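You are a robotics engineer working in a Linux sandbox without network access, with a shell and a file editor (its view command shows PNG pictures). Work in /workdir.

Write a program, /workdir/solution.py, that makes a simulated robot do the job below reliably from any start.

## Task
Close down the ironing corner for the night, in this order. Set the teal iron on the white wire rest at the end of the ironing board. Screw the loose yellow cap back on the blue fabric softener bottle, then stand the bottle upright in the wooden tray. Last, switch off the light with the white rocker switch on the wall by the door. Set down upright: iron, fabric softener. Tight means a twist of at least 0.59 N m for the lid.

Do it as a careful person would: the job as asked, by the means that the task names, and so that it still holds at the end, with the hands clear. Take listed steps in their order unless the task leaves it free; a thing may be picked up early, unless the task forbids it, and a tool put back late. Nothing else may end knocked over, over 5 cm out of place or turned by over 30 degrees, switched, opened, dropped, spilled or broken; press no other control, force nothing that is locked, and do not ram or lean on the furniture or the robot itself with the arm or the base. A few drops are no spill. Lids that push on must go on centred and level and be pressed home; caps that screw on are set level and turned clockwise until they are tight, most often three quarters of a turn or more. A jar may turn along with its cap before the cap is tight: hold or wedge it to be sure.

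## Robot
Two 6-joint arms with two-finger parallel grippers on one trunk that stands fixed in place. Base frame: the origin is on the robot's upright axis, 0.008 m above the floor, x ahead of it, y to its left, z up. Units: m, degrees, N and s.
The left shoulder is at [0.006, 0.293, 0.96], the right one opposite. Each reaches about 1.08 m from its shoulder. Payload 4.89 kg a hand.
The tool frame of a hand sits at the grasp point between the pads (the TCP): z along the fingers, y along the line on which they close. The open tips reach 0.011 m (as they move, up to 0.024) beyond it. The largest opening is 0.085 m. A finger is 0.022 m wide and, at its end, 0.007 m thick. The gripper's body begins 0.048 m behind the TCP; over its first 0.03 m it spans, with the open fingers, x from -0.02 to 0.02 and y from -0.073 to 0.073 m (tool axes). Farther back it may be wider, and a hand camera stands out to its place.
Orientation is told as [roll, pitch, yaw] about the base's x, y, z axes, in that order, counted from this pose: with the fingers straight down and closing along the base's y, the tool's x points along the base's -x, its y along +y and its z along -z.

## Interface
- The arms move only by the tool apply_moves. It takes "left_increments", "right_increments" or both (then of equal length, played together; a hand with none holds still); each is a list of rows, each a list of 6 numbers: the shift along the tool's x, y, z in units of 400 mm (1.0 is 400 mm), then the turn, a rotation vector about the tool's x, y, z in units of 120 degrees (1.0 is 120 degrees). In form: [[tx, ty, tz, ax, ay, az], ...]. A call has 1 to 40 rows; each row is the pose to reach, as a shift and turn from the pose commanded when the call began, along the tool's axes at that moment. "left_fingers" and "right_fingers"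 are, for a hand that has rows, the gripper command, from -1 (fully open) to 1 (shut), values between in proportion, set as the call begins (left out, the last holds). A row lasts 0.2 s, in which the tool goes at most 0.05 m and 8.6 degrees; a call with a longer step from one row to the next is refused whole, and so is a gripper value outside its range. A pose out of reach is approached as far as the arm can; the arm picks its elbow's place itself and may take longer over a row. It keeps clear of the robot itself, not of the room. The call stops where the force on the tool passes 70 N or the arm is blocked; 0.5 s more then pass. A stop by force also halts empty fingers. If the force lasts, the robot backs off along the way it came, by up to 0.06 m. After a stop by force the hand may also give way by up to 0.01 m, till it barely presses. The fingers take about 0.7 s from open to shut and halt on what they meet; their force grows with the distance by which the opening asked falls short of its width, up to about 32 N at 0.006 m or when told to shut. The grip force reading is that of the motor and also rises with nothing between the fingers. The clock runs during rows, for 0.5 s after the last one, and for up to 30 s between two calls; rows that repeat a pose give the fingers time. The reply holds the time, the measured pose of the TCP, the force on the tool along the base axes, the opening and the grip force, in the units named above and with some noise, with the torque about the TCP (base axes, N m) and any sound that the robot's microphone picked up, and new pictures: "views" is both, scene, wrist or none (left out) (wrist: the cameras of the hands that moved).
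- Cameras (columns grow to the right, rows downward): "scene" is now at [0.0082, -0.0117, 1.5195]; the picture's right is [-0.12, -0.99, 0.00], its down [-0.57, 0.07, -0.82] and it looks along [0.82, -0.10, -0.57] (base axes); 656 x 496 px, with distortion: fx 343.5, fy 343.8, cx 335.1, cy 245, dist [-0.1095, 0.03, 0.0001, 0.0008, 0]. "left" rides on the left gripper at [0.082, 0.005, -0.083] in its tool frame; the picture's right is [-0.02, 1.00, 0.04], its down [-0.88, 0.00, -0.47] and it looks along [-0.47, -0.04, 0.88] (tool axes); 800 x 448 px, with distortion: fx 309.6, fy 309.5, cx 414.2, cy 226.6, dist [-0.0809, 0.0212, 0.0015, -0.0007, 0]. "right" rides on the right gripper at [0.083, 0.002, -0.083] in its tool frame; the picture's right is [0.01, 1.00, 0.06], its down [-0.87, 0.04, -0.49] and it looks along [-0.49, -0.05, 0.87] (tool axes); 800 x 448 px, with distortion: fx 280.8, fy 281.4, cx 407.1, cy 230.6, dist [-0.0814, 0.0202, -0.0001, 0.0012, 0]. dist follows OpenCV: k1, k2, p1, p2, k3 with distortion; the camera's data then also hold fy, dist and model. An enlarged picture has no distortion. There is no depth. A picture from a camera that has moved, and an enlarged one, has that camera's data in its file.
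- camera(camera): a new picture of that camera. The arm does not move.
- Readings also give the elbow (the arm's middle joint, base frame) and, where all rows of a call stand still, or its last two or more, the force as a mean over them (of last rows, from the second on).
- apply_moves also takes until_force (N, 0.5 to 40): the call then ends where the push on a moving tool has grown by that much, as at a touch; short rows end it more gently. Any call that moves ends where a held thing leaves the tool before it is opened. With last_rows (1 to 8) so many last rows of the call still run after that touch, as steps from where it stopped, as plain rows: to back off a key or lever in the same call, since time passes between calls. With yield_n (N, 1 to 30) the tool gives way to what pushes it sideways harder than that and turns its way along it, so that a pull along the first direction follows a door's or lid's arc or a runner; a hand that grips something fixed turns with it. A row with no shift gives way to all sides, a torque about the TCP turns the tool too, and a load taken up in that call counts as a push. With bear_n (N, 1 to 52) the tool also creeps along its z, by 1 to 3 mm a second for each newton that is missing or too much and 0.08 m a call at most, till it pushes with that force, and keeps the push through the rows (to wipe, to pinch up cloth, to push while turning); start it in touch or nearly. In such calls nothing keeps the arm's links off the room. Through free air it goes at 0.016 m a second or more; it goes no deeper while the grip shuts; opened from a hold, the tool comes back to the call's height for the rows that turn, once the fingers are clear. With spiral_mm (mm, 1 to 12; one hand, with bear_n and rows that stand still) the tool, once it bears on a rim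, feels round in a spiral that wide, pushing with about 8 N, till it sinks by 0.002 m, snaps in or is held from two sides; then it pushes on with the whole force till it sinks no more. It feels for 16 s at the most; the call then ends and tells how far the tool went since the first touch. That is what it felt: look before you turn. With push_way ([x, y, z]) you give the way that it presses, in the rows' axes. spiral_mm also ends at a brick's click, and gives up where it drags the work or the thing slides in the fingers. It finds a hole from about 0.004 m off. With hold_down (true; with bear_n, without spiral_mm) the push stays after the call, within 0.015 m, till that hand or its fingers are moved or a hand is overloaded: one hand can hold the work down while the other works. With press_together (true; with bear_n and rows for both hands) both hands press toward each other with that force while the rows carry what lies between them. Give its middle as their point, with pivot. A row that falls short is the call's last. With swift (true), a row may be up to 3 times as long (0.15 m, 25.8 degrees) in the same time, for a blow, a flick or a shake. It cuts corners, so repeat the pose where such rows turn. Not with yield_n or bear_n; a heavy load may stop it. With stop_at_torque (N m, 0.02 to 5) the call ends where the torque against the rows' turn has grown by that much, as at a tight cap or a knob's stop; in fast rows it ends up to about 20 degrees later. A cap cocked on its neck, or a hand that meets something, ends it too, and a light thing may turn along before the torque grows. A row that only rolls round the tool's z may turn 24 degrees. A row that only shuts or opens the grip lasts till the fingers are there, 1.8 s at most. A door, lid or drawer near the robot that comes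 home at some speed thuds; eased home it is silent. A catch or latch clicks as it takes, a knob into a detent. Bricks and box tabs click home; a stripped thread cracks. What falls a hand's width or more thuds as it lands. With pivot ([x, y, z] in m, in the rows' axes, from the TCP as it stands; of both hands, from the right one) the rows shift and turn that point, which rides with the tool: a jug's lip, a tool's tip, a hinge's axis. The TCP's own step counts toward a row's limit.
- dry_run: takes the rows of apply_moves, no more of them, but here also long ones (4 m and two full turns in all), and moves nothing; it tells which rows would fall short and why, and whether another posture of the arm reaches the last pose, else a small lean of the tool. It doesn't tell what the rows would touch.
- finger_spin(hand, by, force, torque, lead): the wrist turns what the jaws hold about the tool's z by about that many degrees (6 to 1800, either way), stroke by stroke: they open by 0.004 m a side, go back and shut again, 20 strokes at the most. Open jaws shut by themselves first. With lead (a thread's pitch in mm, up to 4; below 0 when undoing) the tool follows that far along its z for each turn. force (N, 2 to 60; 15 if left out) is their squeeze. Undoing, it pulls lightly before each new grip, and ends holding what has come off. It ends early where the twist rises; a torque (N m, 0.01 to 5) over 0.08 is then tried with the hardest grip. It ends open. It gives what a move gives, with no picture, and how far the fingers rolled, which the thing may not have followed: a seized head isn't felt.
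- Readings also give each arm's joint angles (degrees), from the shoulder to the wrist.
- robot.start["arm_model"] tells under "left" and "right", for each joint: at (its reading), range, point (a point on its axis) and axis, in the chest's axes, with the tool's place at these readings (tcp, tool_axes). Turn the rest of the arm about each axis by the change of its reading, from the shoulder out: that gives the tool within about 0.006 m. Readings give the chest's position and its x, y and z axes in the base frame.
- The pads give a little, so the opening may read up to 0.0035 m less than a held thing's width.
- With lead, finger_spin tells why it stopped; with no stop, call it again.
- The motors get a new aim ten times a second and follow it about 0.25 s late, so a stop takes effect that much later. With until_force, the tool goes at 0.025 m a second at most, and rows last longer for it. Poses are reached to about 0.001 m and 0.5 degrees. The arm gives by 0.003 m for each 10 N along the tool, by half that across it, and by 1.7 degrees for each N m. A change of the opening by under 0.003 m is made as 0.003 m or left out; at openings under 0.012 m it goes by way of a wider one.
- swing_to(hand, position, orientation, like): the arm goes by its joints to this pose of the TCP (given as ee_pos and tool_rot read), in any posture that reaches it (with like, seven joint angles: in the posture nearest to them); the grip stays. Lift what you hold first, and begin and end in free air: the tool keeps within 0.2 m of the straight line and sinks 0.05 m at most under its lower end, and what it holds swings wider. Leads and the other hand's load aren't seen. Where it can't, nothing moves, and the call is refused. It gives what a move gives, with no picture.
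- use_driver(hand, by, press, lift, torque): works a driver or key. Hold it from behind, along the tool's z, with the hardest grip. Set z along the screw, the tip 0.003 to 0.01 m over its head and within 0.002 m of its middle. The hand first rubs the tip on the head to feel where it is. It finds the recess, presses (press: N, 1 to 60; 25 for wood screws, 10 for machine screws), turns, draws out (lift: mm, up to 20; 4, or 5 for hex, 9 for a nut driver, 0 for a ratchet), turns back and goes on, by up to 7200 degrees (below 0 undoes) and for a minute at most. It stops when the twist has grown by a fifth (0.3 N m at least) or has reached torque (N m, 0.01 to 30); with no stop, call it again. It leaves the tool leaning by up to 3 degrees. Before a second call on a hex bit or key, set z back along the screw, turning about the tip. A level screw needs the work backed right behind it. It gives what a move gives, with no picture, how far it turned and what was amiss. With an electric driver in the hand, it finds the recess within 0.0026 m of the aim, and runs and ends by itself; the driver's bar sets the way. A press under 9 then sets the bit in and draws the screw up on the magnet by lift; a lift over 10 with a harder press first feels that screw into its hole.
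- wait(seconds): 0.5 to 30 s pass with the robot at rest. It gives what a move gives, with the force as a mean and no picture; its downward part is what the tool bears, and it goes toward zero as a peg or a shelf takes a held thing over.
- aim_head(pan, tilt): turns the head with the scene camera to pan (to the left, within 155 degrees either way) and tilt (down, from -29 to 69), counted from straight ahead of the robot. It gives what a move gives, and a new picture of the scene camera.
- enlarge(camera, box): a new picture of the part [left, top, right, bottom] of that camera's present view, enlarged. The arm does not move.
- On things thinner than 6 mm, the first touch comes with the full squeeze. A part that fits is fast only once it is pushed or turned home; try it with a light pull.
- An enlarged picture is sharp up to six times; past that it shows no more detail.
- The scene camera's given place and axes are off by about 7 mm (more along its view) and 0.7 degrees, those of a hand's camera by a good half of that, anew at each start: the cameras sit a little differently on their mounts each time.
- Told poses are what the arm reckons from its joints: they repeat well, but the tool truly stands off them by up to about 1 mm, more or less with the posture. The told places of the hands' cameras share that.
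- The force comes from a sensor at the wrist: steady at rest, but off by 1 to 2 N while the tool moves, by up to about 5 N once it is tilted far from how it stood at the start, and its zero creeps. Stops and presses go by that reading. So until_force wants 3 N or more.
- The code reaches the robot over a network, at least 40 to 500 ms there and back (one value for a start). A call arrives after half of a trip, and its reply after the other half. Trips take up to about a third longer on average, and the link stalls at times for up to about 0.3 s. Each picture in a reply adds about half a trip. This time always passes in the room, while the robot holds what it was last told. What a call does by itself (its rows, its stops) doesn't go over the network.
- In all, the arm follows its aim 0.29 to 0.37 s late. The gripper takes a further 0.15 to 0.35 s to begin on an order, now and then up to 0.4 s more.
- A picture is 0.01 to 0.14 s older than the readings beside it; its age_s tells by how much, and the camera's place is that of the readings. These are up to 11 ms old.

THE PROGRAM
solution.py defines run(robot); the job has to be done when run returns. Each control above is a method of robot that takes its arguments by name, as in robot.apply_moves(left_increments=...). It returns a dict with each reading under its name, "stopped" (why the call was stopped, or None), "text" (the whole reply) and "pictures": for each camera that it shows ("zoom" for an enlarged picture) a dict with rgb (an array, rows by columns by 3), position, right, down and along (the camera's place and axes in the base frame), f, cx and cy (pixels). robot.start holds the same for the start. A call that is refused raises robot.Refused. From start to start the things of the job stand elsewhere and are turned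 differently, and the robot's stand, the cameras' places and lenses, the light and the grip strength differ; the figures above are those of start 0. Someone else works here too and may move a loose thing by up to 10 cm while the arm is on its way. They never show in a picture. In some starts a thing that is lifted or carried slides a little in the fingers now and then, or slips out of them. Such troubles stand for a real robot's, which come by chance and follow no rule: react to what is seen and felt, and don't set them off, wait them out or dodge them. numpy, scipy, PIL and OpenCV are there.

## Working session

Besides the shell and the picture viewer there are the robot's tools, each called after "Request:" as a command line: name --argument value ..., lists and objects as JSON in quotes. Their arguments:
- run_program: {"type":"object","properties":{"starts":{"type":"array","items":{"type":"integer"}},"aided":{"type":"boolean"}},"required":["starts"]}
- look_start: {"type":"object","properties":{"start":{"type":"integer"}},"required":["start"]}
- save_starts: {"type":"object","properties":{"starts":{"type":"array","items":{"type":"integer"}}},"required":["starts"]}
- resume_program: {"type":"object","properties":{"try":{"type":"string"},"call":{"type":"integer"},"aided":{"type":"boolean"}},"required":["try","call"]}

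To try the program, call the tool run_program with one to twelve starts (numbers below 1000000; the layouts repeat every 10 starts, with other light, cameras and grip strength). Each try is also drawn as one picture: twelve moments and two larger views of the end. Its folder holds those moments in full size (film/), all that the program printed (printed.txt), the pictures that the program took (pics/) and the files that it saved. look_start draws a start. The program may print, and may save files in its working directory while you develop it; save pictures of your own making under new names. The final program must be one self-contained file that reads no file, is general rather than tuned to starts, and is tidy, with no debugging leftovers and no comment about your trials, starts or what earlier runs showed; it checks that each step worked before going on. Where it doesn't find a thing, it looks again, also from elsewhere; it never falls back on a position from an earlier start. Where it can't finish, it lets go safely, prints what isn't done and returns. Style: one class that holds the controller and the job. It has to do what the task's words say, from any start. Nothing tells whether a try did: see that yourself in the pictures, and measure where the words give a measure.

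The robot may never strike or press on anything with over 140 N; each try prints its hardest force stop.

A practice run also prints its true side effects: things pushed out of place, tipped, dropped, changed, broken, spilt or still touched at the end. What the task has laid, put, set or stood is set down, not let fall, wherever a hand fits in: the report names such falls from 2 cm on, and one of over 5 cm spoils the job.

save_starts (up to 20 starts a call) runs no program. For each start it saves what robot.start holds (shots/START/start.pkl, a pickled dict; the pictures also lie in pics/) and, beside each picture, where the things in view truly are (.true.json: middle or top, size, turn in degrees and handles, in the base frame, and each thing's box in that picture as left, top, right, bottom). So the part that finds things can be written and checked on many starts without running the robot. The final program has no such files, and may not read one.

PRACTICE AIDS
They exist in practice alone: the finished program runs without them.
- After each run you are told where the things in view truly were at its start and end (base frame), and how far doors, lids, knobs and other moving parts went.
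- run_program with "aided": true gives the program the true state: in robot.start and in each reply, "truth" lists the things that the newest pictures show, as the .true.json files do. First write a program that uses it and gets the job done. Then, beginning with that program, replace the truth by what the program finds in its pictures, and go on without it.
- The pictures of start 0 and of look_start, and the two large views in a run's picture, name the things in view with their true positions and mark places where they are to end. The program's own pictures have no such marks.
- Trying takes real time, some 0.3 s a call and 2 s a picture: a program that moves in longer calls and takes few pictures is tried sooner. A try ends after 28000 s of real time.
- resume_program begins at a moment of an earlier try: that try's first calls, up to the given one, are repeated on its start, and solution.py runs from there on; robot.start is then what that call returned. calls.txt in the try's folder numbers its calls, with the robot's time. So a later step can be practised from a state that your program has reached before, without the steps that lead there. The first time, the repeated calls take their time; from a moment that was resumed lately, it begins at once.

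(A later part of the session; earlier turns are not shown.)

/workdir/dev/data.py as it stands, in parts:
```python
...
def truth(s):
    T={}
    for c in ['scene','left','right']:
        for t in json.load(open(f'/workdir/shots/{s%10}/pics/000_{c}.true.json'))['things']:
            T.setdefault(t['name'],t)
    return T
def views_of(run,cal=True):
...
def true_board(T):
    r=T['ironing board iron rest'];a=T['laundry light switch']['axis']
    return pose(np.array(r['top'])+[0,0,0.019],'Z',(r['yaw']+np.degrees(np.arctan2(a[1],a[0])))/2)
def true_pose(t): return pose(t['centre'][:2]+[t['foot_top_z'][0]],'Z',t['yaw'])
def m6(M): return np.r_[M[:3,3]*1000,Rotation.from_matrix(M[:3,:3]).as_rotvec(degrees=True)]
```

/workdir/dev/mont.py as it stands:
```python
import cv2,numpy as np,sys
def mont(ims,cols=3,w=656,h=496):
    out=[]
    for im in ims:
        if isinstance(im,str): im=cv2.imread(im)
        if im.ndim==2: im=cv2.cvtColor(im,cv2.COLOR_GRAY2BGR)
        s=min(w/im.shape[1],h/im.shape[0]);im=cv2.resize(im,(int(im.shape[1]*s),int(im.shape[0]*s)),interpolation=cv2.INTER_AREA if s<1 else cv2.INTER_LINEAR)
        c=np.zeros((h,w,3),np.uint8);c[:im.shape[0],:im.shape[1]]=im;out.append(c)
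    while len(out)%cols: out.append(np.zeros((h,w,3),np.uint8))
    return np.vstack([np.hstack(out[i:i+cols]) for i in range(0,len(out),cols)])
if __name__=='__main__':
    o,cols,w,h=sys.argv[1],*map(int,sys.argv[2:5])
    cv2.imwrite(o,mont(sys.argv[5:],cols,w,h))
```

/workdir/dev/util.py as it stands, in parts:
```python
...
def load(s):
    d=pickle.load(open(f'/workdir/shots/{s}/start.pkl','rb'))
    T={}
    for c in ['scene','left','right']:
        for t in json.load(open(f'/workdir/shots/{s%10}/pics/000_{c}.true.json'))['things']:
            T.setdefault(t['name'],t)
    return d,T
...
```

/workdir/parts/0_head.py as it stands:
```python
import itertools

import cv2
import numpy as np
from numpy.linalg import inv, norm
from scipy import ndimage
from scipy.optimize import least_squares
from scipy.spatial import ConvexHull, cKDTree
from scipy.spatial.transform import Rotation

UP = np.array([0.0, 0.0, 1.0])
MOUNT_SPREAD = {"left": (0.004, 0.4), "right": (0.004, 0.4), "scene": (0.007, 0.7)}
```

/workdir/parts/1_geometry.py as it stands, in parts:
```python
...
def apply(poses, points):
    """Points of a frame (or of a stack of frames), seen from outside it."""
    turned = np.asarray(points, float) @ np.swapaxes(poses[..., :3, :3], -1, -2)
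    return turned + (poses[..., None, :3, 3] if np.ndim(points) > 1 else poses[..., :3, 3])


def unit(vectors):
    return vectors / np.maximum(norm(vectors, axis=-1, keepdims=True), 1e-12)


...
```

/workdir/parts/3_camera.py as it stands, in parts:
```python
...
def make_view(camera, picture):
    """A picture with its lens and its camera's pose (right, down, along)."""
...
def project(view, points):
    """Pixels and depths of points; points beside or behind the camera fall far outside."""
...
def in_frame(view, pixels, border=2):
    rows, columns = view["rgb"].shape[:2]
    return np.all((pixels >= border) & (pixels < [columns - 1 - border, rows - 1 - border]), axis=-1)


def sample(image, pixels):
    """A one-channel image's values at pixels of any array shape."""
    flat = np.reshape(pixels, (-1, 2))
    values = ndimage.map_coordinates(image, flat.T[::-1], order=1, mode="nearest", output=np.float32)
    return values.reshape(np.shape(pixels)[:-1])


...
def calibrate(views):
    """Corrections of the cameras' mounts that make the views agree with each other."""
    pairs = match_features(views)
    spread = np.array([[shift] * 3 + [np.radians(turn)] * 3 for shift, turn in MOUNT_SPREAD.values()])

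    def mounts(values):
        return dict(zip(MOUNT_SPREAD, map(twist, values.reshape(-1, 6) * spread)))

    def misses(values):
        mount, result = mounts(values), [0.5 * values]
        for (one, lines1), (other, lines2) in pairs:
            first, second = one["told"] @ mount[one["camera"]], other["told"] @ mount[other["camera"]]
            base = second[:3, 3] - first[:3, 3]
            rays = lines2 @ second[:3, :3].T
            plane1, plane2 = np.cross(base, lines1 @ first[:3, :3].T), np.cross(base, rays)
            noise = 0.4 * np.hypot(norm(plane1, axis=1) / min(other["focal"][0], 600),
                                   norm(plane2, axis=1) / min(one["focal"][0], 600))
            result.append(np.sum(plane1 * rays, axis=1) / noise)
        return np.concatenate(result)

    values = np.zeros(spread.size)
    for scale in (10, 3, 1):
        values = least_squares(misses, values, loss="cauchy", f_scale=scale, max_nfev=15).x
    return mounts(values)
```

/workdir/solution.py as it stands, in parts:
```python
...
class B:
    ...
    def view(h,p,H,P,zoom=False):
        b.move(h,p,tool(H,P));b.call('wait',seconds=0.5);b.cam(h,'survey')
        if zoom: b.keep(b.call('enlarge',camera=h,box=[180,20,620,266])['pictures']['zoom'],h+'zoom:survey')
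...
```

View /workdir/v/a.png

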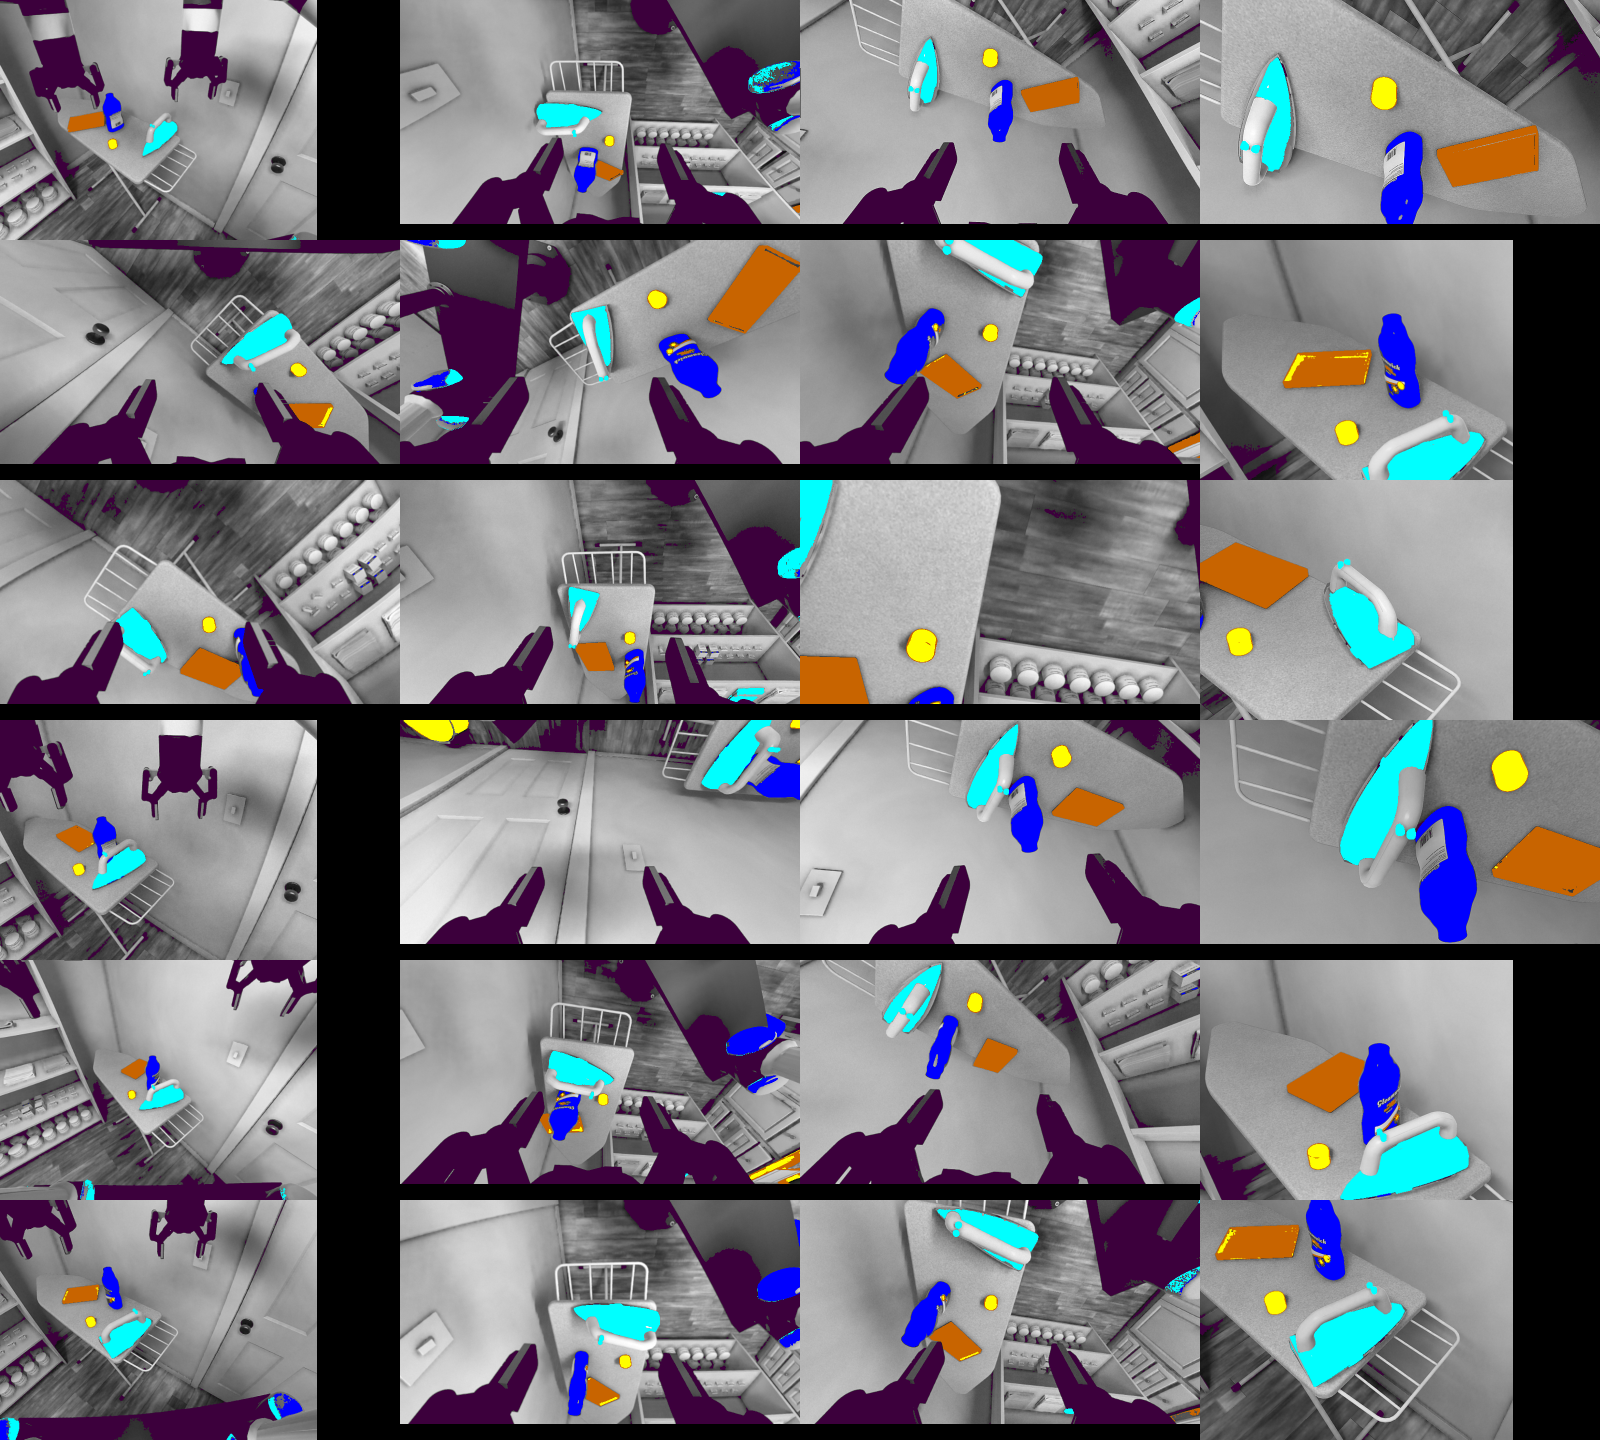

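Request:
save_starts --starts '[20,21,22,23,24,25,26,27,28,29,30,31,32,33,34,35,36,37,38,39]'

```text
shots/20: start.pkl, pics/000_scene.true.json, pics/000_right.true.json, pics/000_left.true.json
shots/21: start.pkl, pics/000_scene.true.json, pics/000_right.true.json, pics/000_left.true.json
shots/22: start.pkl, pics/000_scene.true.json, pics/000_right.true.json, pics/000_left.true.json
shots/23: start.pkl, pics/000_scene.true.json, pics/000_right.true.json, pics/000_left.true.json
shots/24: start.pkl, pics/000_scene.true.json, pics/000_right.true.json, pics/000_left.true.json
shots/25: start.pkl, pics/000_scene.true.json, pics/000_right.true.json, pics/000_left.true.json
shots/26: start.pkl, pics/000_scene.true.json, pics/000_right.true.json, pics/000_left.true.json
shots/27: start.pkl, pics/000_scene.true.json, pics/000_right.true.json, pics/000_left.true.json
shots/28: start.pkl, pics/000_scene.true.json, pics/000_right.true.json, pics/000_left.true.json
shots/29: start.pkl, pics/000_scene.true.json, pics/000_right.true.json, pics/000_left.true.json
shots/30: start.pkl, pics/000_scene.true.json, pics/000_right.true.json, pics/000_left.true.json
shots/31: start.pkl, pics/000_scene.true.json, pics/000_right.true.json, pics/000_left.true.json
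shots/32: start.pkl, pics/000_scene.true.json, pics/000_right.true.json, pics/000_left.true.json
shots/33: start.pkl, pics/000_scene.true.json, pics/000_right.true.json, pics/000_left.true.json
shots/34: start.pkl, pics/000_scene.true.json, pics/000_right.true.json, pics/000_left.true.json
shots/35: start.pkl, pics/000_scene.true.json, pics/000_right.true.json, pics/000_left.true.json
shots/36: start.pkl, pics/000_scene.true.json, pics/000_right.true.json, pics/000_left.true.json
shots/37: start.pkl, pics/000_scene.true.json, pics/000_right.true.json, pics/000_left.true.json
shots/38: start.pkl, pics/000_scene.true.json, pics/000_right.true.json, pics/000_left.true.json
shots/39: start.pkl, pics/000_scene.true.json, pics/000_right.true.json, pics/000_left.true.json
```

Request:
save_starts --starts '[40,41,42,43,44,45,46,47,48,49,50,51,52,53,54,55,56,57,58,59]'

```text
shots/40: start.pkl, pics/000_scene.true.json, pics/000_right.true.json, pics/000_left.true.json
shots/41: start.pkl, pics/000_scene.true.json, pics/000_right.true.json, pics/000_left.true.json
shots/42: start.pkl, pics/000_scene.true.json, pics/000_right.true.json, pics/000_left.true.json
shots/43: start.pkl, pics/000_scene.true.json, pics/000_right.true.json, pics/000_left.true.json
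shots/44: start.pkl, pics/000_scene.true.json, pics/000_right.true.json, pics/000_left.true.json
shots/45: start.pkl, pics/000_scene.true.json, pics/000_right.true.json, pics/000_left.true.json
shots/46: start.pkl, pics/000_scene.true.json, pics/000_right.true.json, pics/000_left.true.json
shots/47: start.pkl, pics/000_scene.true.json, pics/000_right.true.json, pics/000_left.true.json
shots/48: start.pkl, pics/000_scene.true.json, pics/000_right.true.json, pics/000_left.true.json
shots/49: start.pkl, pics/000_scene.true.json, pics/000_right.true.json, pics/000_left.true.json
shots/50: start.pkl, pics/000_scene.true.json, pics/000_right.true.json, pics/000_left.true.json
shots/51: start.pkl, pics/000_scene.true.json, pics/000_right.true.json, pics/000_left.true.json
shots/52: start.pkl, pics/000_scene.true.json, pics/000_right.true.json, pics/000_left.true.json
shots/53: start.pkl, pics/000_scene.true.json, pics/000_right.true.json, pics/000_left.true.json
shots/54: start.pkl, pics/000_scene.true.json, pics/000_right.true.json, pics/000_left.true.json
shots/55: start.pkl, pics/000_scene.true.json, pics/000_right.true.json, pics/000_left.true.json
shots/56: start.pkl, pics/000_scene.true.json, pics/000_right.true.json, pics/000_left.true.json
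shots/57: start.pkl, pics/000_scene.true.json, pics/000_right.true.json, pics/000_left.true.json
shots/58: start.pkl, pics/000_scene.true.json, pics/000_right.true.json, pics/000_left.true.json
shots/59: start.pkl, pics/000_scene.true.json, pics/000_right.true.json, pics/000_left.true.json
```

```bash
cd /workdir && cat shots/23/pics/000_scene.true.json | python3 -c "import json,sys; [print(t) for t in json.load(sys.stdin)['things']]"; cat > dev/t_col.py <<'E'
exec(open('dev/data.py').read())
R={k:[] for k in ['iron','bottle','cap','tray']}
for s in range(60):
    d=pickle.load(open(f'shots/{s}/start.pkl','rb'));T=truth(s);Bd=true_board(T)
    tr=T['guest amenity tray']
    C={'iron':np.array(T['iron']['centre'])-[0,0,0.035],'bottle':np.array(T['fabric softener']['centre'])+[0,0,.04],'cap':apply(Bd,[0.33,0.10,0.02]),'tray':np.array(tr.get('top',tr.get('centre')))}
    for c,p in d['pictures'].items():
        v=make_view(c,p)
        rgb = cv2.GaussianBlur(v["rgb"].astype(np.float32), (0, 0), 0.7)
        coarse = rgb[::4, ::4].reshape(-1, 3) + 1
        pale = coarse[coarse.min(axis=1) >= np.percentile(coarse.min(axis=1), 75)]
        H,S,Vv = cv2.split(cv2.cvtColor(rgb / np.median(pale, axis=0), cv2.COLOR_RGB2HSV))
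        ch=S*Vv
        M={'iron':(H>150)&(H<204)&(S>0.12)&(ch>0.05),'bottle':(H>198)&(H<250)&(S>.5)&(ch>.1),'cap':(H>30)&(H<70)&(S>.55)&(ch>.3),'tray':(H>20)&(H<55)&(S>.33)&(ch>.18)}
        for k in R:
            px,dep=project(v,C[k]);m=cv2.erode(M[k].astype(np.uint8),np.ones((4,4),np.uint8))
            n,L,st,cen=cv2.connectedComponentsWithStats(m)
            dd=norm(cen-px,axis=1)*dep/v['focal'][0];dd[0]=9;dd[st[:,4]<(60 if k=='cap' else 300)]=9
            if dd.min()>(0.03 if k=='cap' else 0.06): continue
            q=L==dd.argmin()
            R[k].append(np.r_[s,np.percentile(H[q],[3,50,97]),np.percentile(S[q],[3,50,97]),np.percentile(ch[q],[3,50,97])])
for k in R:
    a=np.array(R[k]);print(k,len(a));print(np.percentile(a[:,1:],[0,5,50,95,100],axis=0))
E
python3 dev/t_col.py
```

```text
{'name': 'iron', 'centre': [0.539, -0.089, 0.96], 'size': [0.28, 0.115, 0.151], 'yaw': 134.0, 'tilt': 0, 'foot_top_z': [0.885, 1.036], 'handles': [[0.532, -0.083, 1.014]], 'box': [265, 246, 360, 355]}
{'name': 'ironing board iron rest', 'top': [0.453, -0.193, 0.866], 'size': [0.1, 0.24], 'yaw': 39.0}
{'name': 'fabric softener', 'centre': [0.719, 0.009, 1.016], 'size': [0.112, 0.066, 0.263], 'yaw': -138.0, 'tilt': 0, 'foot_top_z': [0.885, 1.148], 'box': [256, 176, 299, 269]}
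{'name': 'guest amenity tray', 'top': [0.859, 0.22, 0.891], 'size': [0.222, 0.134], 'yaw': -55.0}
{'name': 'laundry light switch', 'centre': [0.585, -0.469, 1.206], 'handles': [[0.582, -0.465, 1.207]], 'moves': 'turns', 'axis': [0.78, 0.63, 0.0], 'pivot': [0.586, -0.471, 1.205], 'now': 12.0, 'shut_open': [-12.0, 12.0], 'box': [504, 156, 514, 171]}
{'name': 'iron heat dial', 'centre': [0.529, -0.079, 0.964], 'handles': [[0.529, -0.079, 0.964]], 'moves': 'turns', 'axis': [0.0, 0.0, -1.0], 'pivot': [0.529, -0.079, 0.959], 'now': 0.0, 'shut_open': [0.0, 270.0], 'box': [312, 278, 332, 294]}
iron 165
[[169.25 174.24 176.85   0.18   0.27   0.36   0.13   0.2    0.28]
 [174.54 179.19 181.28   0.21   0.29   0.49   0.14   0.22   0.32]
 [183.   186.95 189.42   0.26   0.33   0.81   0.18   0.26   0.44]
 [189.54 193.42 195.84   0.3    0.37   0.91   0.22   0.32   0.56]
 [192.88 197.16 199.82   0.31   0.39   0.95   0.26   0.36   0.66]]
bottle 150
[[208.63 210.15 213.19   0.59   0.8    0.83   0.18   0.41   0.47]
 [209.86 211.52 214.77   0.64   0.84   0.91   0.25   0.45   0.53]
 [213.77 215.02 218.27   0.71   0.88   0.98   0.36   0.56   0.67]
 [217.58 218.65 222.05   0.81   0.93   1.     0.47   0.67   0.8 ]
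 [219.16 220.1  224.1    0.85   0.98   1.     0.54   0.75   0.89]]
cap 178
[[40.81 42.   42.63  0.69  0.76  0.8   0.5   0.76  0.87]
 [42.33 43.46 43.93  0.72  0.8   0.83  0.61  0.85  0.93]
 [45.91 46.88 47.51  0.81  0.9   0.94  0.73  1.02  1.1 ]
 [49.4  50.18 50.76  0.88  0.98  1.    0.92  1.18  1.28]
 [50.65 55.68 56.56  0.91  0.99  1.    0.99  1.23  1.34]]
tray 150
[[29.21 30.44 32.34  0.4   0.45  0.56  0.28  0.32  0.34]
 [30.9  32.4  34.48  0.42  0.47  0.59  0.3   0.35  0.37]
 [34.6  35.77 37.77  0.47  0.53  0.68  0.35  0.4   0.43]
 [38.53 39.81 42.08  0.54  0.61  0.88  0.41  0.47  0.51]
 [39.68 40.84 50.31  0.62  0.69  0.98  0.46  0.51  1.25]]
```

```bash
cd /workdir && cat > parts/4_things.py <<'E'


# ---------------------------------------------------------------- the loose things

def colour_masks(view):
    """Which pixels have each thing's colour, once the picture's cast is taken out."""
    rgb = cv2.GaussianBlur(view["rgb"].astype(np.float32), (0, 0), 0.7)
    coarse = rgb[::4, ::4].reshape(-1, 3) + 1
    pale = coarse[coarse.min(axis=1) >= np.percentile(coarse.min(axis=1), 75)]
    hue, strength, value = cv2.split(cv2.cvtColor(rgb / np.median(pale, axis=0), cv2.COLOR_RGB2HSV))
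    chroma = strength * value
    yellow = (hue > 33) & (hue < 66) & (strength > 0.5) & (chroma + strength + np.minimum(hue - 41, 7) / 25 > 1.35)
    return {
        "iron": (hue > 160) & (hue < 204) & (strength > 0.17) & (chroma > 0.1),
        "bottle": (hue >= 204) & (hue < 245) & (strength > 0.45) & (chroma > 0.12),
        "cap": yellow,
        "tray": (hue > 24) & (hue < 50) & (strength > 0.36) & (chroma > 0.22) & ~yellow,
        "dark": (value < 0.3) & (chroma < 0.1),
    }
E
cat > dev/t_carve.py <<'E'
exec(open('dev/data.py').read())
G={'iron':np.stack(np.meshgrid(np.arange(-.15,.151,.002),np.arange(-.07,.071,.002),np.arange(-.004,.16,.002),indexing='ij'),-1),
   'bottle':np.stack(np.meshgrid(np.arange(-.066,.067,.002),np.arange(-.044,.045,.002),np.arange(-.004,.25,.002),indexing='ij'),-1)}
N={'iron':'iron','bottle':'fabric softener'}
out={}
for k in G:
  acc=np.zeros(G[k].shape[:3]);n=0
  for s in range(12):
    V=views_of(f'010_start{s}');T=truth(s);P=true_pose(T[N[k]])
    for v in V:
        m=colour_masks(v)
        px,dep=project(v,apply(P,G[k][::5,::5,::5].reshape(-1,3)))
        if not in_frame(v,px,-40).all(): continue
        reg=np.zeros(m[k].shape,np.uint8);cv2.fillConvexPoly(reg,cv2.convexHull(px.astype(np.int32)),1)
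        q=cv2.morphologyEx((m[k]&(reg>0)).astype(np.uint8),cv2.MORPH_OPEN,np.ones((3,3),np.uint8))
        if q.sum()<500: continue
        big=cv2.dilate(q,np.ones((9,9),np.uint8))>0
        if (big&m['dark']).sum()>15 or big[0].any() or big[-1].any() or big[:,0].any() or big[:,-1].any(): continue
        h=np.zeros_like(q);cv2.fillConvexPoly(h,cv2.convexHull(cv2.findNonZero(q)),1)
        px,dep=project(v,apply(P,G[k].reshape(-1,3)).astype(np.float32))
        acc+=sample(h.astype(np.float32),px).reshape(acc.shape);n+=1
  out[k]=acc/n;print(k,n)
pickle.dump((G,out),open('dev/carve.pkl','wb'))
E
python3 dev/t_carve.py; python3 - <<'E'
exec(open('/workdir/dev/data.py').read())
G,out=pickle.load(open('/workdir/dev/carve.pkl','rb'))
for k in G:
    print(k)
    o=out[k]>0.85
    for iz in range(0,o.shape[2],3 if k=='iron' else 6):
        P=G[k][:,:,iz][o[:,:,iz]]*1000
        if len(P)==0: continue
        xs=[-120,-100,-80,-60,-30,0,30,60,90,110,120,130] if k=='iron' else [-50,-40,-30,-16,0,16,30,40,50]
        print(int(round(P[0,2])),P[:,0].min().round(),P[:,0].max().round(),'|',[ (int(round(P[abs(P[:,0]-x)<1,1].min())),int(round(P[abs(P[:,0]-x)<1,1].max()))) if (abs(P[:,0]-x)<1).any() else 0 for x in xs])
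E
```

```text
iron 76
bottle 106
iron
-4 -114.0 130.0 | [0, (-6, 10), (-14, 16), (-20, 22), (-28, 30), (-34, 38), (-38, 44), (-42, 46), (-44, 48), (-44, 48), (-44, 48), (-2, 38)]
2 -120.0 132.0 | [(0, 2), (-10, 12), (-16, 18), (-22, 24), (-30, 32), (-36, 38), (-42, 44), (-44, 48), (-46, 50), (-48, 50), (-48, 50), (-46, 48)]
8 -126.0 134.0 | [(-6, 4), (-14, 14), (-20, 20), (-26, 26), (-32, 32), (-38, 40), (-44, 46), (-46, 50), (-48, 52), (-50, 52), (-50, 52), (-50, 50)]
14 -126.0 136.0 | [(-8, 6), (-14, 14), (-20, 20), (-26, 26), (-32, 34), (-40, 40), (-44, 46), (-48, 52), (-50, 52), (-52, 52), (-52, 52), (-50, 50)]
20 -124.0 138.0 | [(-8, 6), (-14, 14), (-20, 20), (-26, 26), (-34, 34), (-40, 40), (-44, 46), (-48, 50), (-50, 52), (-52, 52), (-52, 52), (-52, 48)]
26 -122.0 140.0 | [(-8, -2), (-14, 14), (-20, 22), (-26, 26), (-34, 34), (-40, 40), (-44, 46), (-48, 50), (-50, 52), (-50, 50), (-52, 48), (-52, 46)]
32 -118.0 142.0 | [0, (-14, 14), (-20, 20), (-26, 26), (-34, 34), (-40, 40), (-44, 48), (-48, 50), (-50, 52), (-50, 50), (-50, 46), (-50, 44)]
38 -114.0 142.0 | [0, (-14, 12), (-18, 20), (-26, 26), (-34, 36), (-38, 42), (-44, 46), (-48, 48), (-48, 48), (-50, 46), (-50, 44), (-48, 38)]
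44 -112.0 140.0 | [0, (-14, 12), (-18, 20), (-26, 28), (-34, 38), (-38, 40), (-42, 46), (-46, 48), (-48, 48), (-48, 44), (-48, 38), (-48, 30)]
50 -108.0 138.0 | [0, (-12, 10), (-18, 18), (-26, 26), (-32, 38), (-38, 40), (-42, 44), (-46, 46), (-48, 46), (-48, 38), (-46, 32), (-46, 20)]
56 -104.0 138.0 | [0, (-12, 8), (-18, 18), (-26, 26), (-32, 36), (-38, 40), (-42, 42), (-44, 46), (-46, 44), (-46, 30), (-46, 24), (-44, 10)]
62 -102.0 136.0 | [0, (-8, 6), (-16, 16), (-24, 26), (-32, 36), (-38, 40), (-42, 42), (-44, 44), (-44, 38), (-44, 24), (-44, 14), (-42, -4)]
68 -98.0 132.0 | [0, 0, (-16, 14), (-22, 24), (-30, 34), (-38, 38), (-40, 40), (-42, 42), (-42, 32), (-42, 16), (-40, 4), (-34, -18)]
74 -94.0 124.0 | [0, 0, (-16, 14), (-22, 22), (-30, 32), (-36, 38), (-40, 40), (-40, 38), (-40, 24), (-38, 8), (-36, -16), 0]
80 -90.0 118.0 | [0, 0, (-14, 12), (-20, 22), (-28, 32), (-36, 38), (-38, 38), (-38, 34), (-38, 18), (-34, -10), 0, 0]
86 -88.0 110.0 | [0, 0, (-12, 10), (-18, 20), (-28, 32), (-34, 36), (-36, 36), (-36, 28), (-34, 10), (-28, -28), 0, 0]
92 -84.0 100.0 | [0, 0, (-10, 8), (-18, 18), (-26, 30), (-32, 34), (-34, 34), (-34, 22), (-30, -2), 0, 0, 0]
98 -80.0 88.0 | [0, 0, (-4, 4), (-16, 16), (-26, 30), (-30, 30), (-32, 30), (-30, 14), 0, 0, 0, 0]
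104 -76.0 78.0 | [0, 0, 0, (-16, 16), (-26, 28), (-30, 30), (-30, 24), (-26, 8), 0, 0, 0, 0]
110 -72.0 66.0 | [0, 0, 0, (-14, 14), (-24, 26), (-28, 26), (-26, 16), (-20, -4), 0, 0, 0, 0]
116 -68.0 54.0 | [0, 0, 0, (-14, 12), (-24, 24), (-26, 24), (-22, 10), 0, 0, 0, 0, 0]
122 -64.0 44.0 | [0, 0, 0, (-10, 10), (-22, 22), (-22, 20), (-18, 0), 0, 0, 0, 0, 0]
128 -60.0 30.0 | [0, 0, 0, (-4, 4), (-20, 20), (-18, 14), (-12, -12), 0, 0, 0, 0, 0]
134 -56.0 14.0 | [0, 0, 0, 0, (-18, 18), (-14, 4), 0, 0, 0, 0, 0, 0]
140 -52.0 0.0 | [0, 0, 0, 0, (-16, 14), (-10, -4), 0, 0, 0, 0, 0, 0]
146 -46.0 -14.0 | [0, 0, 0, 0, (-12, 8), 0, 0, 0, 0, 0, 0, 0]
152 -40.0 -26.0 | [0, 0, 0, 0, (-6, 0), 0, 0, 0, 0, 0, 0, 0]
bottle
-4 -26.0 44.0 | [0, 0, 0, (-18, -2), (-16, 20), (-20, 20), (-14, 18), (-4, 10), 0]
8 -46.0 52.0 | [0, (-16, 18), (-22, 26), (-24, 28), (-26, 32), (-22, 30), (-18, 28), (-16, 24), (-10, 14)]
20 -52.0 54.0 | [(-10, 12), (-18, 22), (-24, 26), (-26, 30), (-26, 34), (-24, 36), (-22, 30), (-20, 24), (-14, 16)]
32 -54.0 56.0 | [(-12, 14), (-20, 22), (-24, 28), (-28, 32), (-26, 38), (-26, 38), (-22, 30), (-20, 26), (-14, 18)]
44 -56.0 56.0 | [(-14, 14), (-22, 24), (-26, 28), (-30, 34), (-28, 40), (-26, 38), (-24, 32), (-20, 26), (-14, 18)]
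56 -56.0 56.0 | [(-14, 14), (-24, 26), (-28, 28), (-30, 34), (-28, 40), (-26, 38), (-24, 32), (-20, 26), (-16, 18)]
68 -56.0 56.0 | [(-16, 16), (-24, 26), (-28, 28), (-30, 34), (-28, 40), (-28, 38), (-24, 32), (-22, 26), (-16, 18)]
80 -56.0 56.0 | [(-16, 16), (-24, 26), (-30, 28), (-30, 34), (-28, 40), (-28, 40), (-24, 32), (-22, 26), (-16, 18)]
92 -58.0 56.0 | [(-18, 16), (-24, 26), (-30, 30), (-32, 34), (-30, 40), (-28, 38), (-26, 32), (-22, 26), (-16, 18)]
104 -58.0 56.0 | [(-18, 16), (-26, 26), (-30, 30), (-32, 34), (-30, 40), (-28, 38), (-26, 32), (-22, 26), (-18, 18)]
116 -58.0 56.0 | [(-18, 16), (-26, 26), (-30, 30), (-32, 34), (-32, 40), (-30, 38), (-26, 32), (-22, 26), (-18, 18)]
128 -58.0 56.0 | [(-18, 16), (-26, 26), (-30, 30), (-32, 36), (-32, 40), (-30, 38), (-26, 32), (-22, 26), (-18, 18)]
140 -58.0 56.0 | [(-18, 16), (-26, 26), (-30, 30), (-32, 36), (-32, 40), (-30, 38), (-26, 32), (-24, 26), (-18, 18)]
152 -58.0 56.0 | [(-18, 16), (-26, 26), (-30, 30), (-34, 36), (-34, 38), (-30, 38), (-28, 32), (-24, 26), (-18, 18)]
164 -56.0 56.0 | [(-18, 16), (-26, 26), (-30, 30), (-34, 34), (-32, 36), (-32, 34), (-28, 30), (-24, 26), (-16, 16)]
176 -50.0 54.0 | [(-10, 8), (-24, 22), (-28, 28), (-32, 32), (-32, 34), (-30, 32), (-26, 28), (-20, 22), (-10, 10)]
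188 -44.0 48.0 | [0, (-18, 16), (-26, 24), (-30, 30), (-32, 32), (-28, 30), (-22, 24), (-16, 16), 0]
200 -38.0 42.0 | [0, 0, (-20, 20), (-28, 26), (-30, 30), (-26, 26), (-18, 20), (-4, 6), 0]
212 -32.0 34.0 | [0, 0, (-14, 12), (-24, 24), (-26, 26), (-22, 24), (-12, 12), 0, 0]
224 -26.0 28.0 | [0, 0, 0, (-20, 18), (-24, 24), (-18, 20), 0, 0, 0]
236 -20.0 18.0 | [0, 0, 0, (-12, 12), (-20, 20), (-10, 10), 0, 0, 0]
```

```bash
cd /workdir && python3 - <<'E'
exec(open('dev/data.py').read())
V=views_of('003_start2');T=truth(2);P=true_pose(T['iron'])
ims=[]
for i in range(4,15):
    v=V[i];px,_=project(v,apply(P,np.array(list(itertools.product([-.15,.15],[-.06,.06],[0,.16])))))
    a=np.maximum(px.min(0),0).astype(int);b=px.max(0).astype(int)
    ims.append(v['rgb'][a[1]:b[1],a[0]:b[0],::-1]);print(i,v['tag'],apply(inv(P),v['pose'][:3,3]))
cv2.imwrite('v/a.png',mont(ims,4,400,300))
E
```

```text
4 left:v [-0.17  0.05  0.44]
5 leftzoom:v [-0.17  0.05  0.44]
6 left:v [-0.22 -0.07  0.37]
7 leftzoom:v [-0.22 -0.07  0.37]
8 left:v [-0.01 -0.14  0.4 ]
9 leftzoom:v [-0.01 -0.14  0.4 ]
10 left:v [ 0.07 -0.24  0.27]
11 leftzoom:v [ 0.07 -0.24  0.27]
12 left:v [ 0.03 -0.15  0.28]
13 leftzoom:v [ 0.03 -0.15  0.28]
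14 left:overiron [-0.07  0.    0.36]
```

View /workdir/v/a.png

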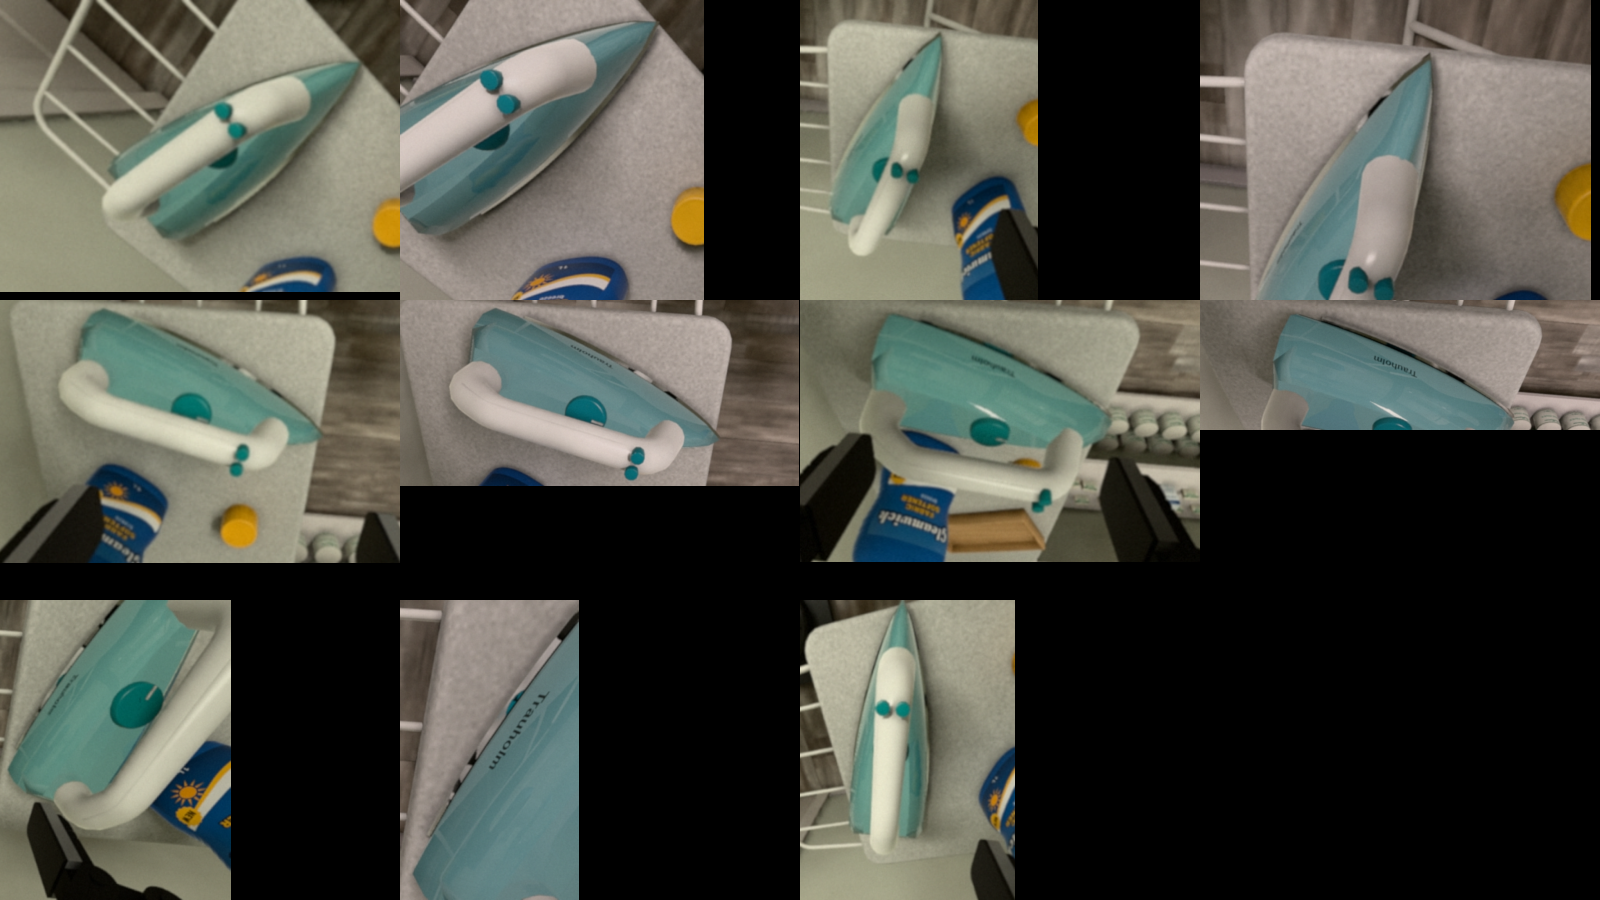

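```bash
cd /workdir && cat >> parts/4_things.py <<'E'


def beyond_hull(points, cloud):
    """How far points lie outside the convex hull of a flat cloud (negative inside)."""
    corners = cloud[cv2.convexHull(cloud.astype(np.float32), returnPoints=False)[:, 0]]
    normals = unit(np.roll(corners, -1, axis=0) - corners) @ [[0, -1], [1, 0]]
    return (points @ normals.T - np.sum(corners * normals, axis=1)).max(axis=1)


def covered(view, points):
    """Mask of the pixels that the points' convex hull covers."""
    mask = np.zeros(view["rgb"].shape[:2], np.uint8)
    pixels = np.clip(project(view, points)[0], -3000, 3000)
    return cv2.fillConvexPoly(mask, cv2.convexHull(pixels.round().astype(np.int32)), 1) > 0


def outline(view, name, bounds):
    """Pixels on the convex outline of a thing's colour within bounds, where nothing hides it."""
    masks = view["masks"]
    square = np.ones((3, 3), np.uint8)
    mask = cv2.morphologyEx((masks[name] & covered(view, bounds)).astype(np.uint8), cv2.MORPH_OPEN, square)
    if mask.sum() < 40:
        return np.zeros((0, 2))
    edge = np.concatenate(cv2.findContours(mask, cv2.RETR_EXTERNAL, cv2.CHAIN_APPROX_NONE)[0])[:, 0]
    others = np.any([other for key, other in masks.items() if key != name], axis=0).astype(np.uint8)
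    hidden = cv2.dilate(cv2.erode(others, square, iterations=2), square, iterations=6)
    edge = edge[(beyond_hull(edge, edge) > -1.3) & in_frame(view, edge) & (hidden[edge[:, 1], edge[:, 0]] == 0)]
    return edge[::len(edge) // 80 + 1].astype(float)
E
cat > dev/t_shape.py <<'E'
exec(open('dev/data.py').read())
N={'iron':'iron','bottle':'fabric softener'}
BB={'iron':np.array(list(itertools.product([-.15,.15],[-.07,.07],[0,.16]))),'bottle':np.array(list(itertools.product([-.066,.066],[-.044,.044],[0,.25])))}
D={k:[] for k in N}
for s in range(12):
    V=views_of(f'010_start{s}');T=truth(s)
    for v in V:
        v['masks']=colour_masks(v)
        for k in N:
            P=true_pose(T[N[k]])
            e=outline(v,k,apply(P,BB[k]))
            if len(e)>15 and in_frame(v,project(v,P[:3,3])[0],-30): D[k].append(({a:b for a,b in v.items() if a not in('masks','rgb')},e,P,s))
pickle.dump(D,open('dev/edges.pkl','wb'))
E
python3 dev/t_shape.py; cat > dev/t_shape2.py <<'E'
exec(open('dev/data.py').read())
D=pickle.load(open('dev/edges.pkl','rb'))
def res(k,pts,per=False):
    r=[]
    for v,e,P,s in D[k]:
        px,dep=project(v,apply(P,pts));mm=dep.mean()/v['focal'][0]
        r.append((beyond_hull(e,px)+0.5)*mm/np.hypot(.001,.7*mm))
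    return r if per else np.concatenate(r)
A=np.linspace(0,2*np.pi,32,endpoint=False)
def ring(z,a,b,p):
    c,s=np.cos(A),np.sin(A);r=(abs(c)**p+abs(s)**p)**(-1/p)
    return np.c_[a*r*c,b*r*s,np.full(len(A),z)]
x0=np.array([[0,50,27],[12,54,30],[45,56,33],[165,56,33],[190,42,29],[233,21,21]],float)
def bot(x): return np.concatenate([ring(*q,x[-1]/10) for q in x[:-1].reshape(-1,3)/1000])
x1=np.r_[x0.ravel(),23]
o=least_squares(lambda x:np.r_[res('bottle',bot(x)),(x-x1)/3],x1,loss='cauchy',diff_step=None,max_nfev=30)
print(o.x[:-1].reshape(-1,3).round(1),o.x[-1]);print(np.percentile(res('bottle',bot(o.x)),[1,10,25,50,75,90,99]))
y0=np.array([[-130,1,8],[-95,17,8],[-45,31,8],[10,42,8],[70,50,8],[130,52,8],[140,50,25],[135,42,50],[115,30,70],[40,30,75],[-100,5,55],[-38,14,150],[-26,14,150]],float)
def ir(x): p=x.reshape(-1,3)/1000;return np.r_[p,p*[1,-1,1]]
o=least_squares(lambda x:np.r_[res('iron',ir(x)),(x-y0.ravel())/5],y0.ravel(),loss='soft_l1',max_nfev=30)
o=least_squares(lambda x:np.r_[res('iron',ir(x)),(x-y0.ravel())/5],o.x,loss='cauchy',max_nfev=30)
print(o.x.reshape(-1,3).round(1));print(np.percentile(res('iron',ir(o.x)),[1,10,25,50,75,90,99]))
E
time python3 dev/t_shape2.py
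```

```text
[[  3.3  53.5  30.3]
 [ 13.8  54.1  30.8]
 [ 46.   54.7  31. ]
 [167.1  54.4  30.5]
 [192.1  36.   27.5]
 [237.3  18.2  19. ]] 26.904598019662558
[-6.24 -1.38 -0.71 -0.08  0.53  1.03  2.19]
[[-136.7    3.    13.7]
 [-105.8   14.     7.5]
 [ -33.8   30.1   -3.8]
 [  11.9   41.1    0.2]
 [  77.9   48.     0.3]
 [ 134.2   53.9    7. ]
 [ 140.4   53.9   42.1]
 [ 140.4   40.1   56.8]
 [ 135.5   26.6   69. ]
 [  39.9   30.    84.4]
 [-100.6    5.4   65.1]
 [ -42.8   12.8  147.9]
 [ -28.    -0.5  150.7]]
[-10.45  -2.1   -0.98  -0.07   0.74   1.58   3.91]
real	0m28.589s
user	0m35.303s
sys	0m0.112s
```

```bash
cd /workdir && sed -i 's/^MOUNT_SPREAD.*/MOUNT_SPREAD = {"left": (0.003, 0.4), "right": (0.003, 0.4), "scene": (0.005, 0.7)}/' parts/0_head.py && sed -i 's/spread = np.array(\[\[shift\] \* 3 + /spread = np.array([[shift, shift, 2.5 * shift] + /' parts/3_camera.py && cat > dev/t_cal.py <<'E'
exec(open('dev/data.py').read())
old=pickle.load(open('dev/mounts.pkl','rb'));M={}
for s in range(12):
    V=views_of(f'010_start{s}',False);M[s]=calibrate(V)
    print(s,*[m6(M[s][c]).round(1) for c in M[s]]);print('  d',*[(m6(M[s][c])-m6(old[s][c])).round(1) for c in M[s]])
pickle.dump(M,open('dev/mounts.pkl','wb'))
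E
time python3 dev/t_cal.py; python3 dev/t_shape.py; python3 dev/t_shape2.py; python3 - <<'E'
exec(open('/workdir/dev/data.py').read())
A=np.linspace(0,2*np.pi,32,endpoint=False)
def ring(z,a,b,p):
    c,s=np.cos(A),np.sin(A);r=(abs(c)**p+abs(s)**p)**(-1/p)
    return np.c_[a*r*c,b*r*s,np.full(len(A),z)]
ims=[]
for s,i in [(0,14),(1,14),(3,14),(5,14),(3,7),(0,7),(1,8),(2,8)]:
    v=views_of(f'010_start{s}')[i];P=true_pose(truth(s)['fabric softener'])
    im=cv2.resize(v['rgb'][:,:,::-1],None,fx=4,fy=4);al=[]
    for q in [(.003,.0535,.0303,2.7),(.167,.0544,.0305,2.7),(.192,.036,.0275,2.7),(.233,.022,.022,2)]:
        px=(project(v,apply(P,ring(*q)))[0]+.5)*4;al.append(px)
        for p in px: cv2.circle(im,tuple(p.astype(int)),2,(0,0,255),-1)
    al=np.concatenate(al);a=np.maximum(al.min(0)-40,0).astype(int);b=(al.max(0)+40).astype(int)
    ims.append(im[a[1]:b[1],a[0]:b[0]])
cv2.imwrite('/workdir/v/a.png',mont(ims,4,400,520))
E
```

```text
0 [-1.2 -1.4 -3.5 -0.1  0.2  0.1] [-3.2 -3.  -0.8 -0.1  0.  -0.1] [ 1.   2.5 -2.  -0.1  0.1  0.8]
  d [-0.  -0.2  0.1 -0.  -0.   0. ] [ 0.1 -0.3  0.  -0.  -0.   0. ] [ 0.1  0.4 -0.2  0.  -0.   0. ]
1 [ 2.1  1.   9.2  0.5 -0.2  0.3] [-3.6  0.3 -7.1 -0.  -0.1  0.2] [11.5 -0.2 -5.8 -0.3  0.   0.6]
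  d [ 0.  0.  0.  0.  0. -0.] [-0.2  0.3  0.4  0.   0.  -0. ] [ 0.  -0.1  0.1 -0.  -0.  -0. ]
2 [-1.2  5.2  2.8 -0.  -0.   0.4] [ 0.6  3.5 -3.1  0.  -0.1 -0.3] [-6.3 -0.5  3.8 -0.3  0.3 -0.2]
  d [-0.   0.3 -0.3  0.  -0.   0. ] [ 0.1 -0.3 -1.1 -0.  -0.   0. ] [-0.1 -0.4 -0.5 -0.   0.   0. ]
3 [ 0.3  0.1 -0.7  0.1 -0.1 -0.1] [ 0.9  3.1  5.  -0.6 -0.3 -0. ] [-4.7 -2.8  1.7  0.3 -0.1 -0.1]
  d [-0.  0. -0.  0.  0. -0.] [-0.  0. -0.  0.  0. -0.] [ 0. -0. -0. -0. -0. -0.]
4 [-1.9 -0.8 -8.  -0.2 -0.1  0.1] [-0.4 -6.2 -0.9 -0.1 -0.3 -0. ] [-3.6  5.5 -3.2 -0.   0.6 -0.1]
  d [ 0.   0.1 -0.1  0.   0.  -0. ] [-0.   0.  -0.2 -0.   0.  -0. ] [-0.1 -0.3 -0.  -0.   0.  -0. ]
5 [-1.4  1.2  8.  -0.1  0.4 -0.1] [ -0.4   2.9 -15.3   0.6  -0.    0.2] [-1.9  4.6 -5.4  0.8  0.1  0.2]
  d [-0.  -0.3  0.1 -0.  -0.   0. ] [0.1 0.  0.7 0.  0.  0. ] [ 0.1  0.3  0.4  0.  -0.   0. ]
6 [-1.3 -1.6  0.  -0.3  0.  -0.4] [-0.2  3.2 -0.5 -0.1  0.1  0. ] [-2.2 -8.5  0.9  0.1 -0.2  0.7]
  d [-0.  -0.1  0.1 -0.   0.   0. ] [ 0.  -0.1  0.2  0.  -0.   0. ] [ 0.1  0.2  0.2 -0.  -0.   0. ]
7 [-1.4 -0.4 -2.   0.   0.  -0.1] [-0.8 -3.4 -5.3 -0.1 -0.1 -0.4] [-1.  -4.6 14.1  0.8 -0.8  0.2]
  d [-0.  -0.2  0.1 -0.  -0.   0. ] [ 0.1 -0.   0.3  0.  -0.   0. ] [0.1 0.4 0.1 0.  0.  0. ]
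8 [ 0.3 -0.3  7.8  0.2 -0.1 -0. ] [-1.   0.5 -6.   0.2 -0.1 -0.5] [-4.6 -3.3 14.3  0.  -0.3 -0.1]
  d [ 0.  -0.1  0.1 -0.  -0.   0. ] [ 0.5 -0.2  0.  -0.  -0.  -0. ] [0.  0.2 0.  0.  0.  0. ]
9 [ 5.6  1.   4.2 -0.  -0.1 -0.2] [-0.7  2.2 -8.   0.2  0.1 -0. ] [ 0.2 -4.6  5.4  0.2  0.3  0.3]
  d [-0.   0.1 -0.   0.   0.  -0. ] [-0.1  0.2  0.2  0.   0.  -0. ] [-0.  -0.2  0.1 -0.  -0.  -0. ]
10 [ 1.4  3.   3.2  0.1  0.2 -0.4] [ 2.9 -0.3  1.  -0.1  0.2 -0.1] [-3.2  2.8  4.5 -0.4  0.4 -0.1]
  d [-0.  -0.1  0.  -0.  -0.   0. ] [ 0.  -0.2 -0.1 -0.  -0.   0. ] [ 0.1  0.2 -0.   0.  -0.   0. ]
11 [ 0.2  3.1  3.1  0.2 -0.3  0. ] [-0.7  2.  -1.7 -0.3  0.1 -0.4] [ 2.1  0.3 12.4  0.1  0.1  0.1]
  d [ 0.   0.1 -0.  -0.  -0.   0. ] [-0.1  0.  -0.1 -0.   0.   0. ] [-0.1 -0.1 -0.  -0.   0.   0. ]
[[  3.1  53.4  30.2]
 [ 13.   54.   31. ]
 [ 45.7  54.7  31.1]
 [167.1  54.4  30.5]
 [191.7  38.8  27.2]
 [237.3  18.2  19.1]] 26.83407169052687
[-6.35 -1.4  -0.72 -0.08  0.52  1.02  2.13]
[[-136.9    2.9   13.5]
 [-106.    14.     7.6]
 [ -32.4   30.3   -4.2]
 [  14.4   41.5    0.2]
 [  78.8   48.2    0.5]
 [ 134.2   53.9    7. ]
 [ 140.3   53.9   41.5]
 [ 140.5   40.8   56. ]
 [ 135.7   27.1   68.5]
 [  39.9   30.    86.1]
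 [-100.4    5.3   66.8]
 [ -42.8   12.9  147.8]
 [ -29.1    2.1  148.8]]
[-10.31  -2.09  -0.98  -0.08   0.73   1.57   3.9 ]
real	1m17.563s
user	2m17.128s
sys	0m4.792s
```

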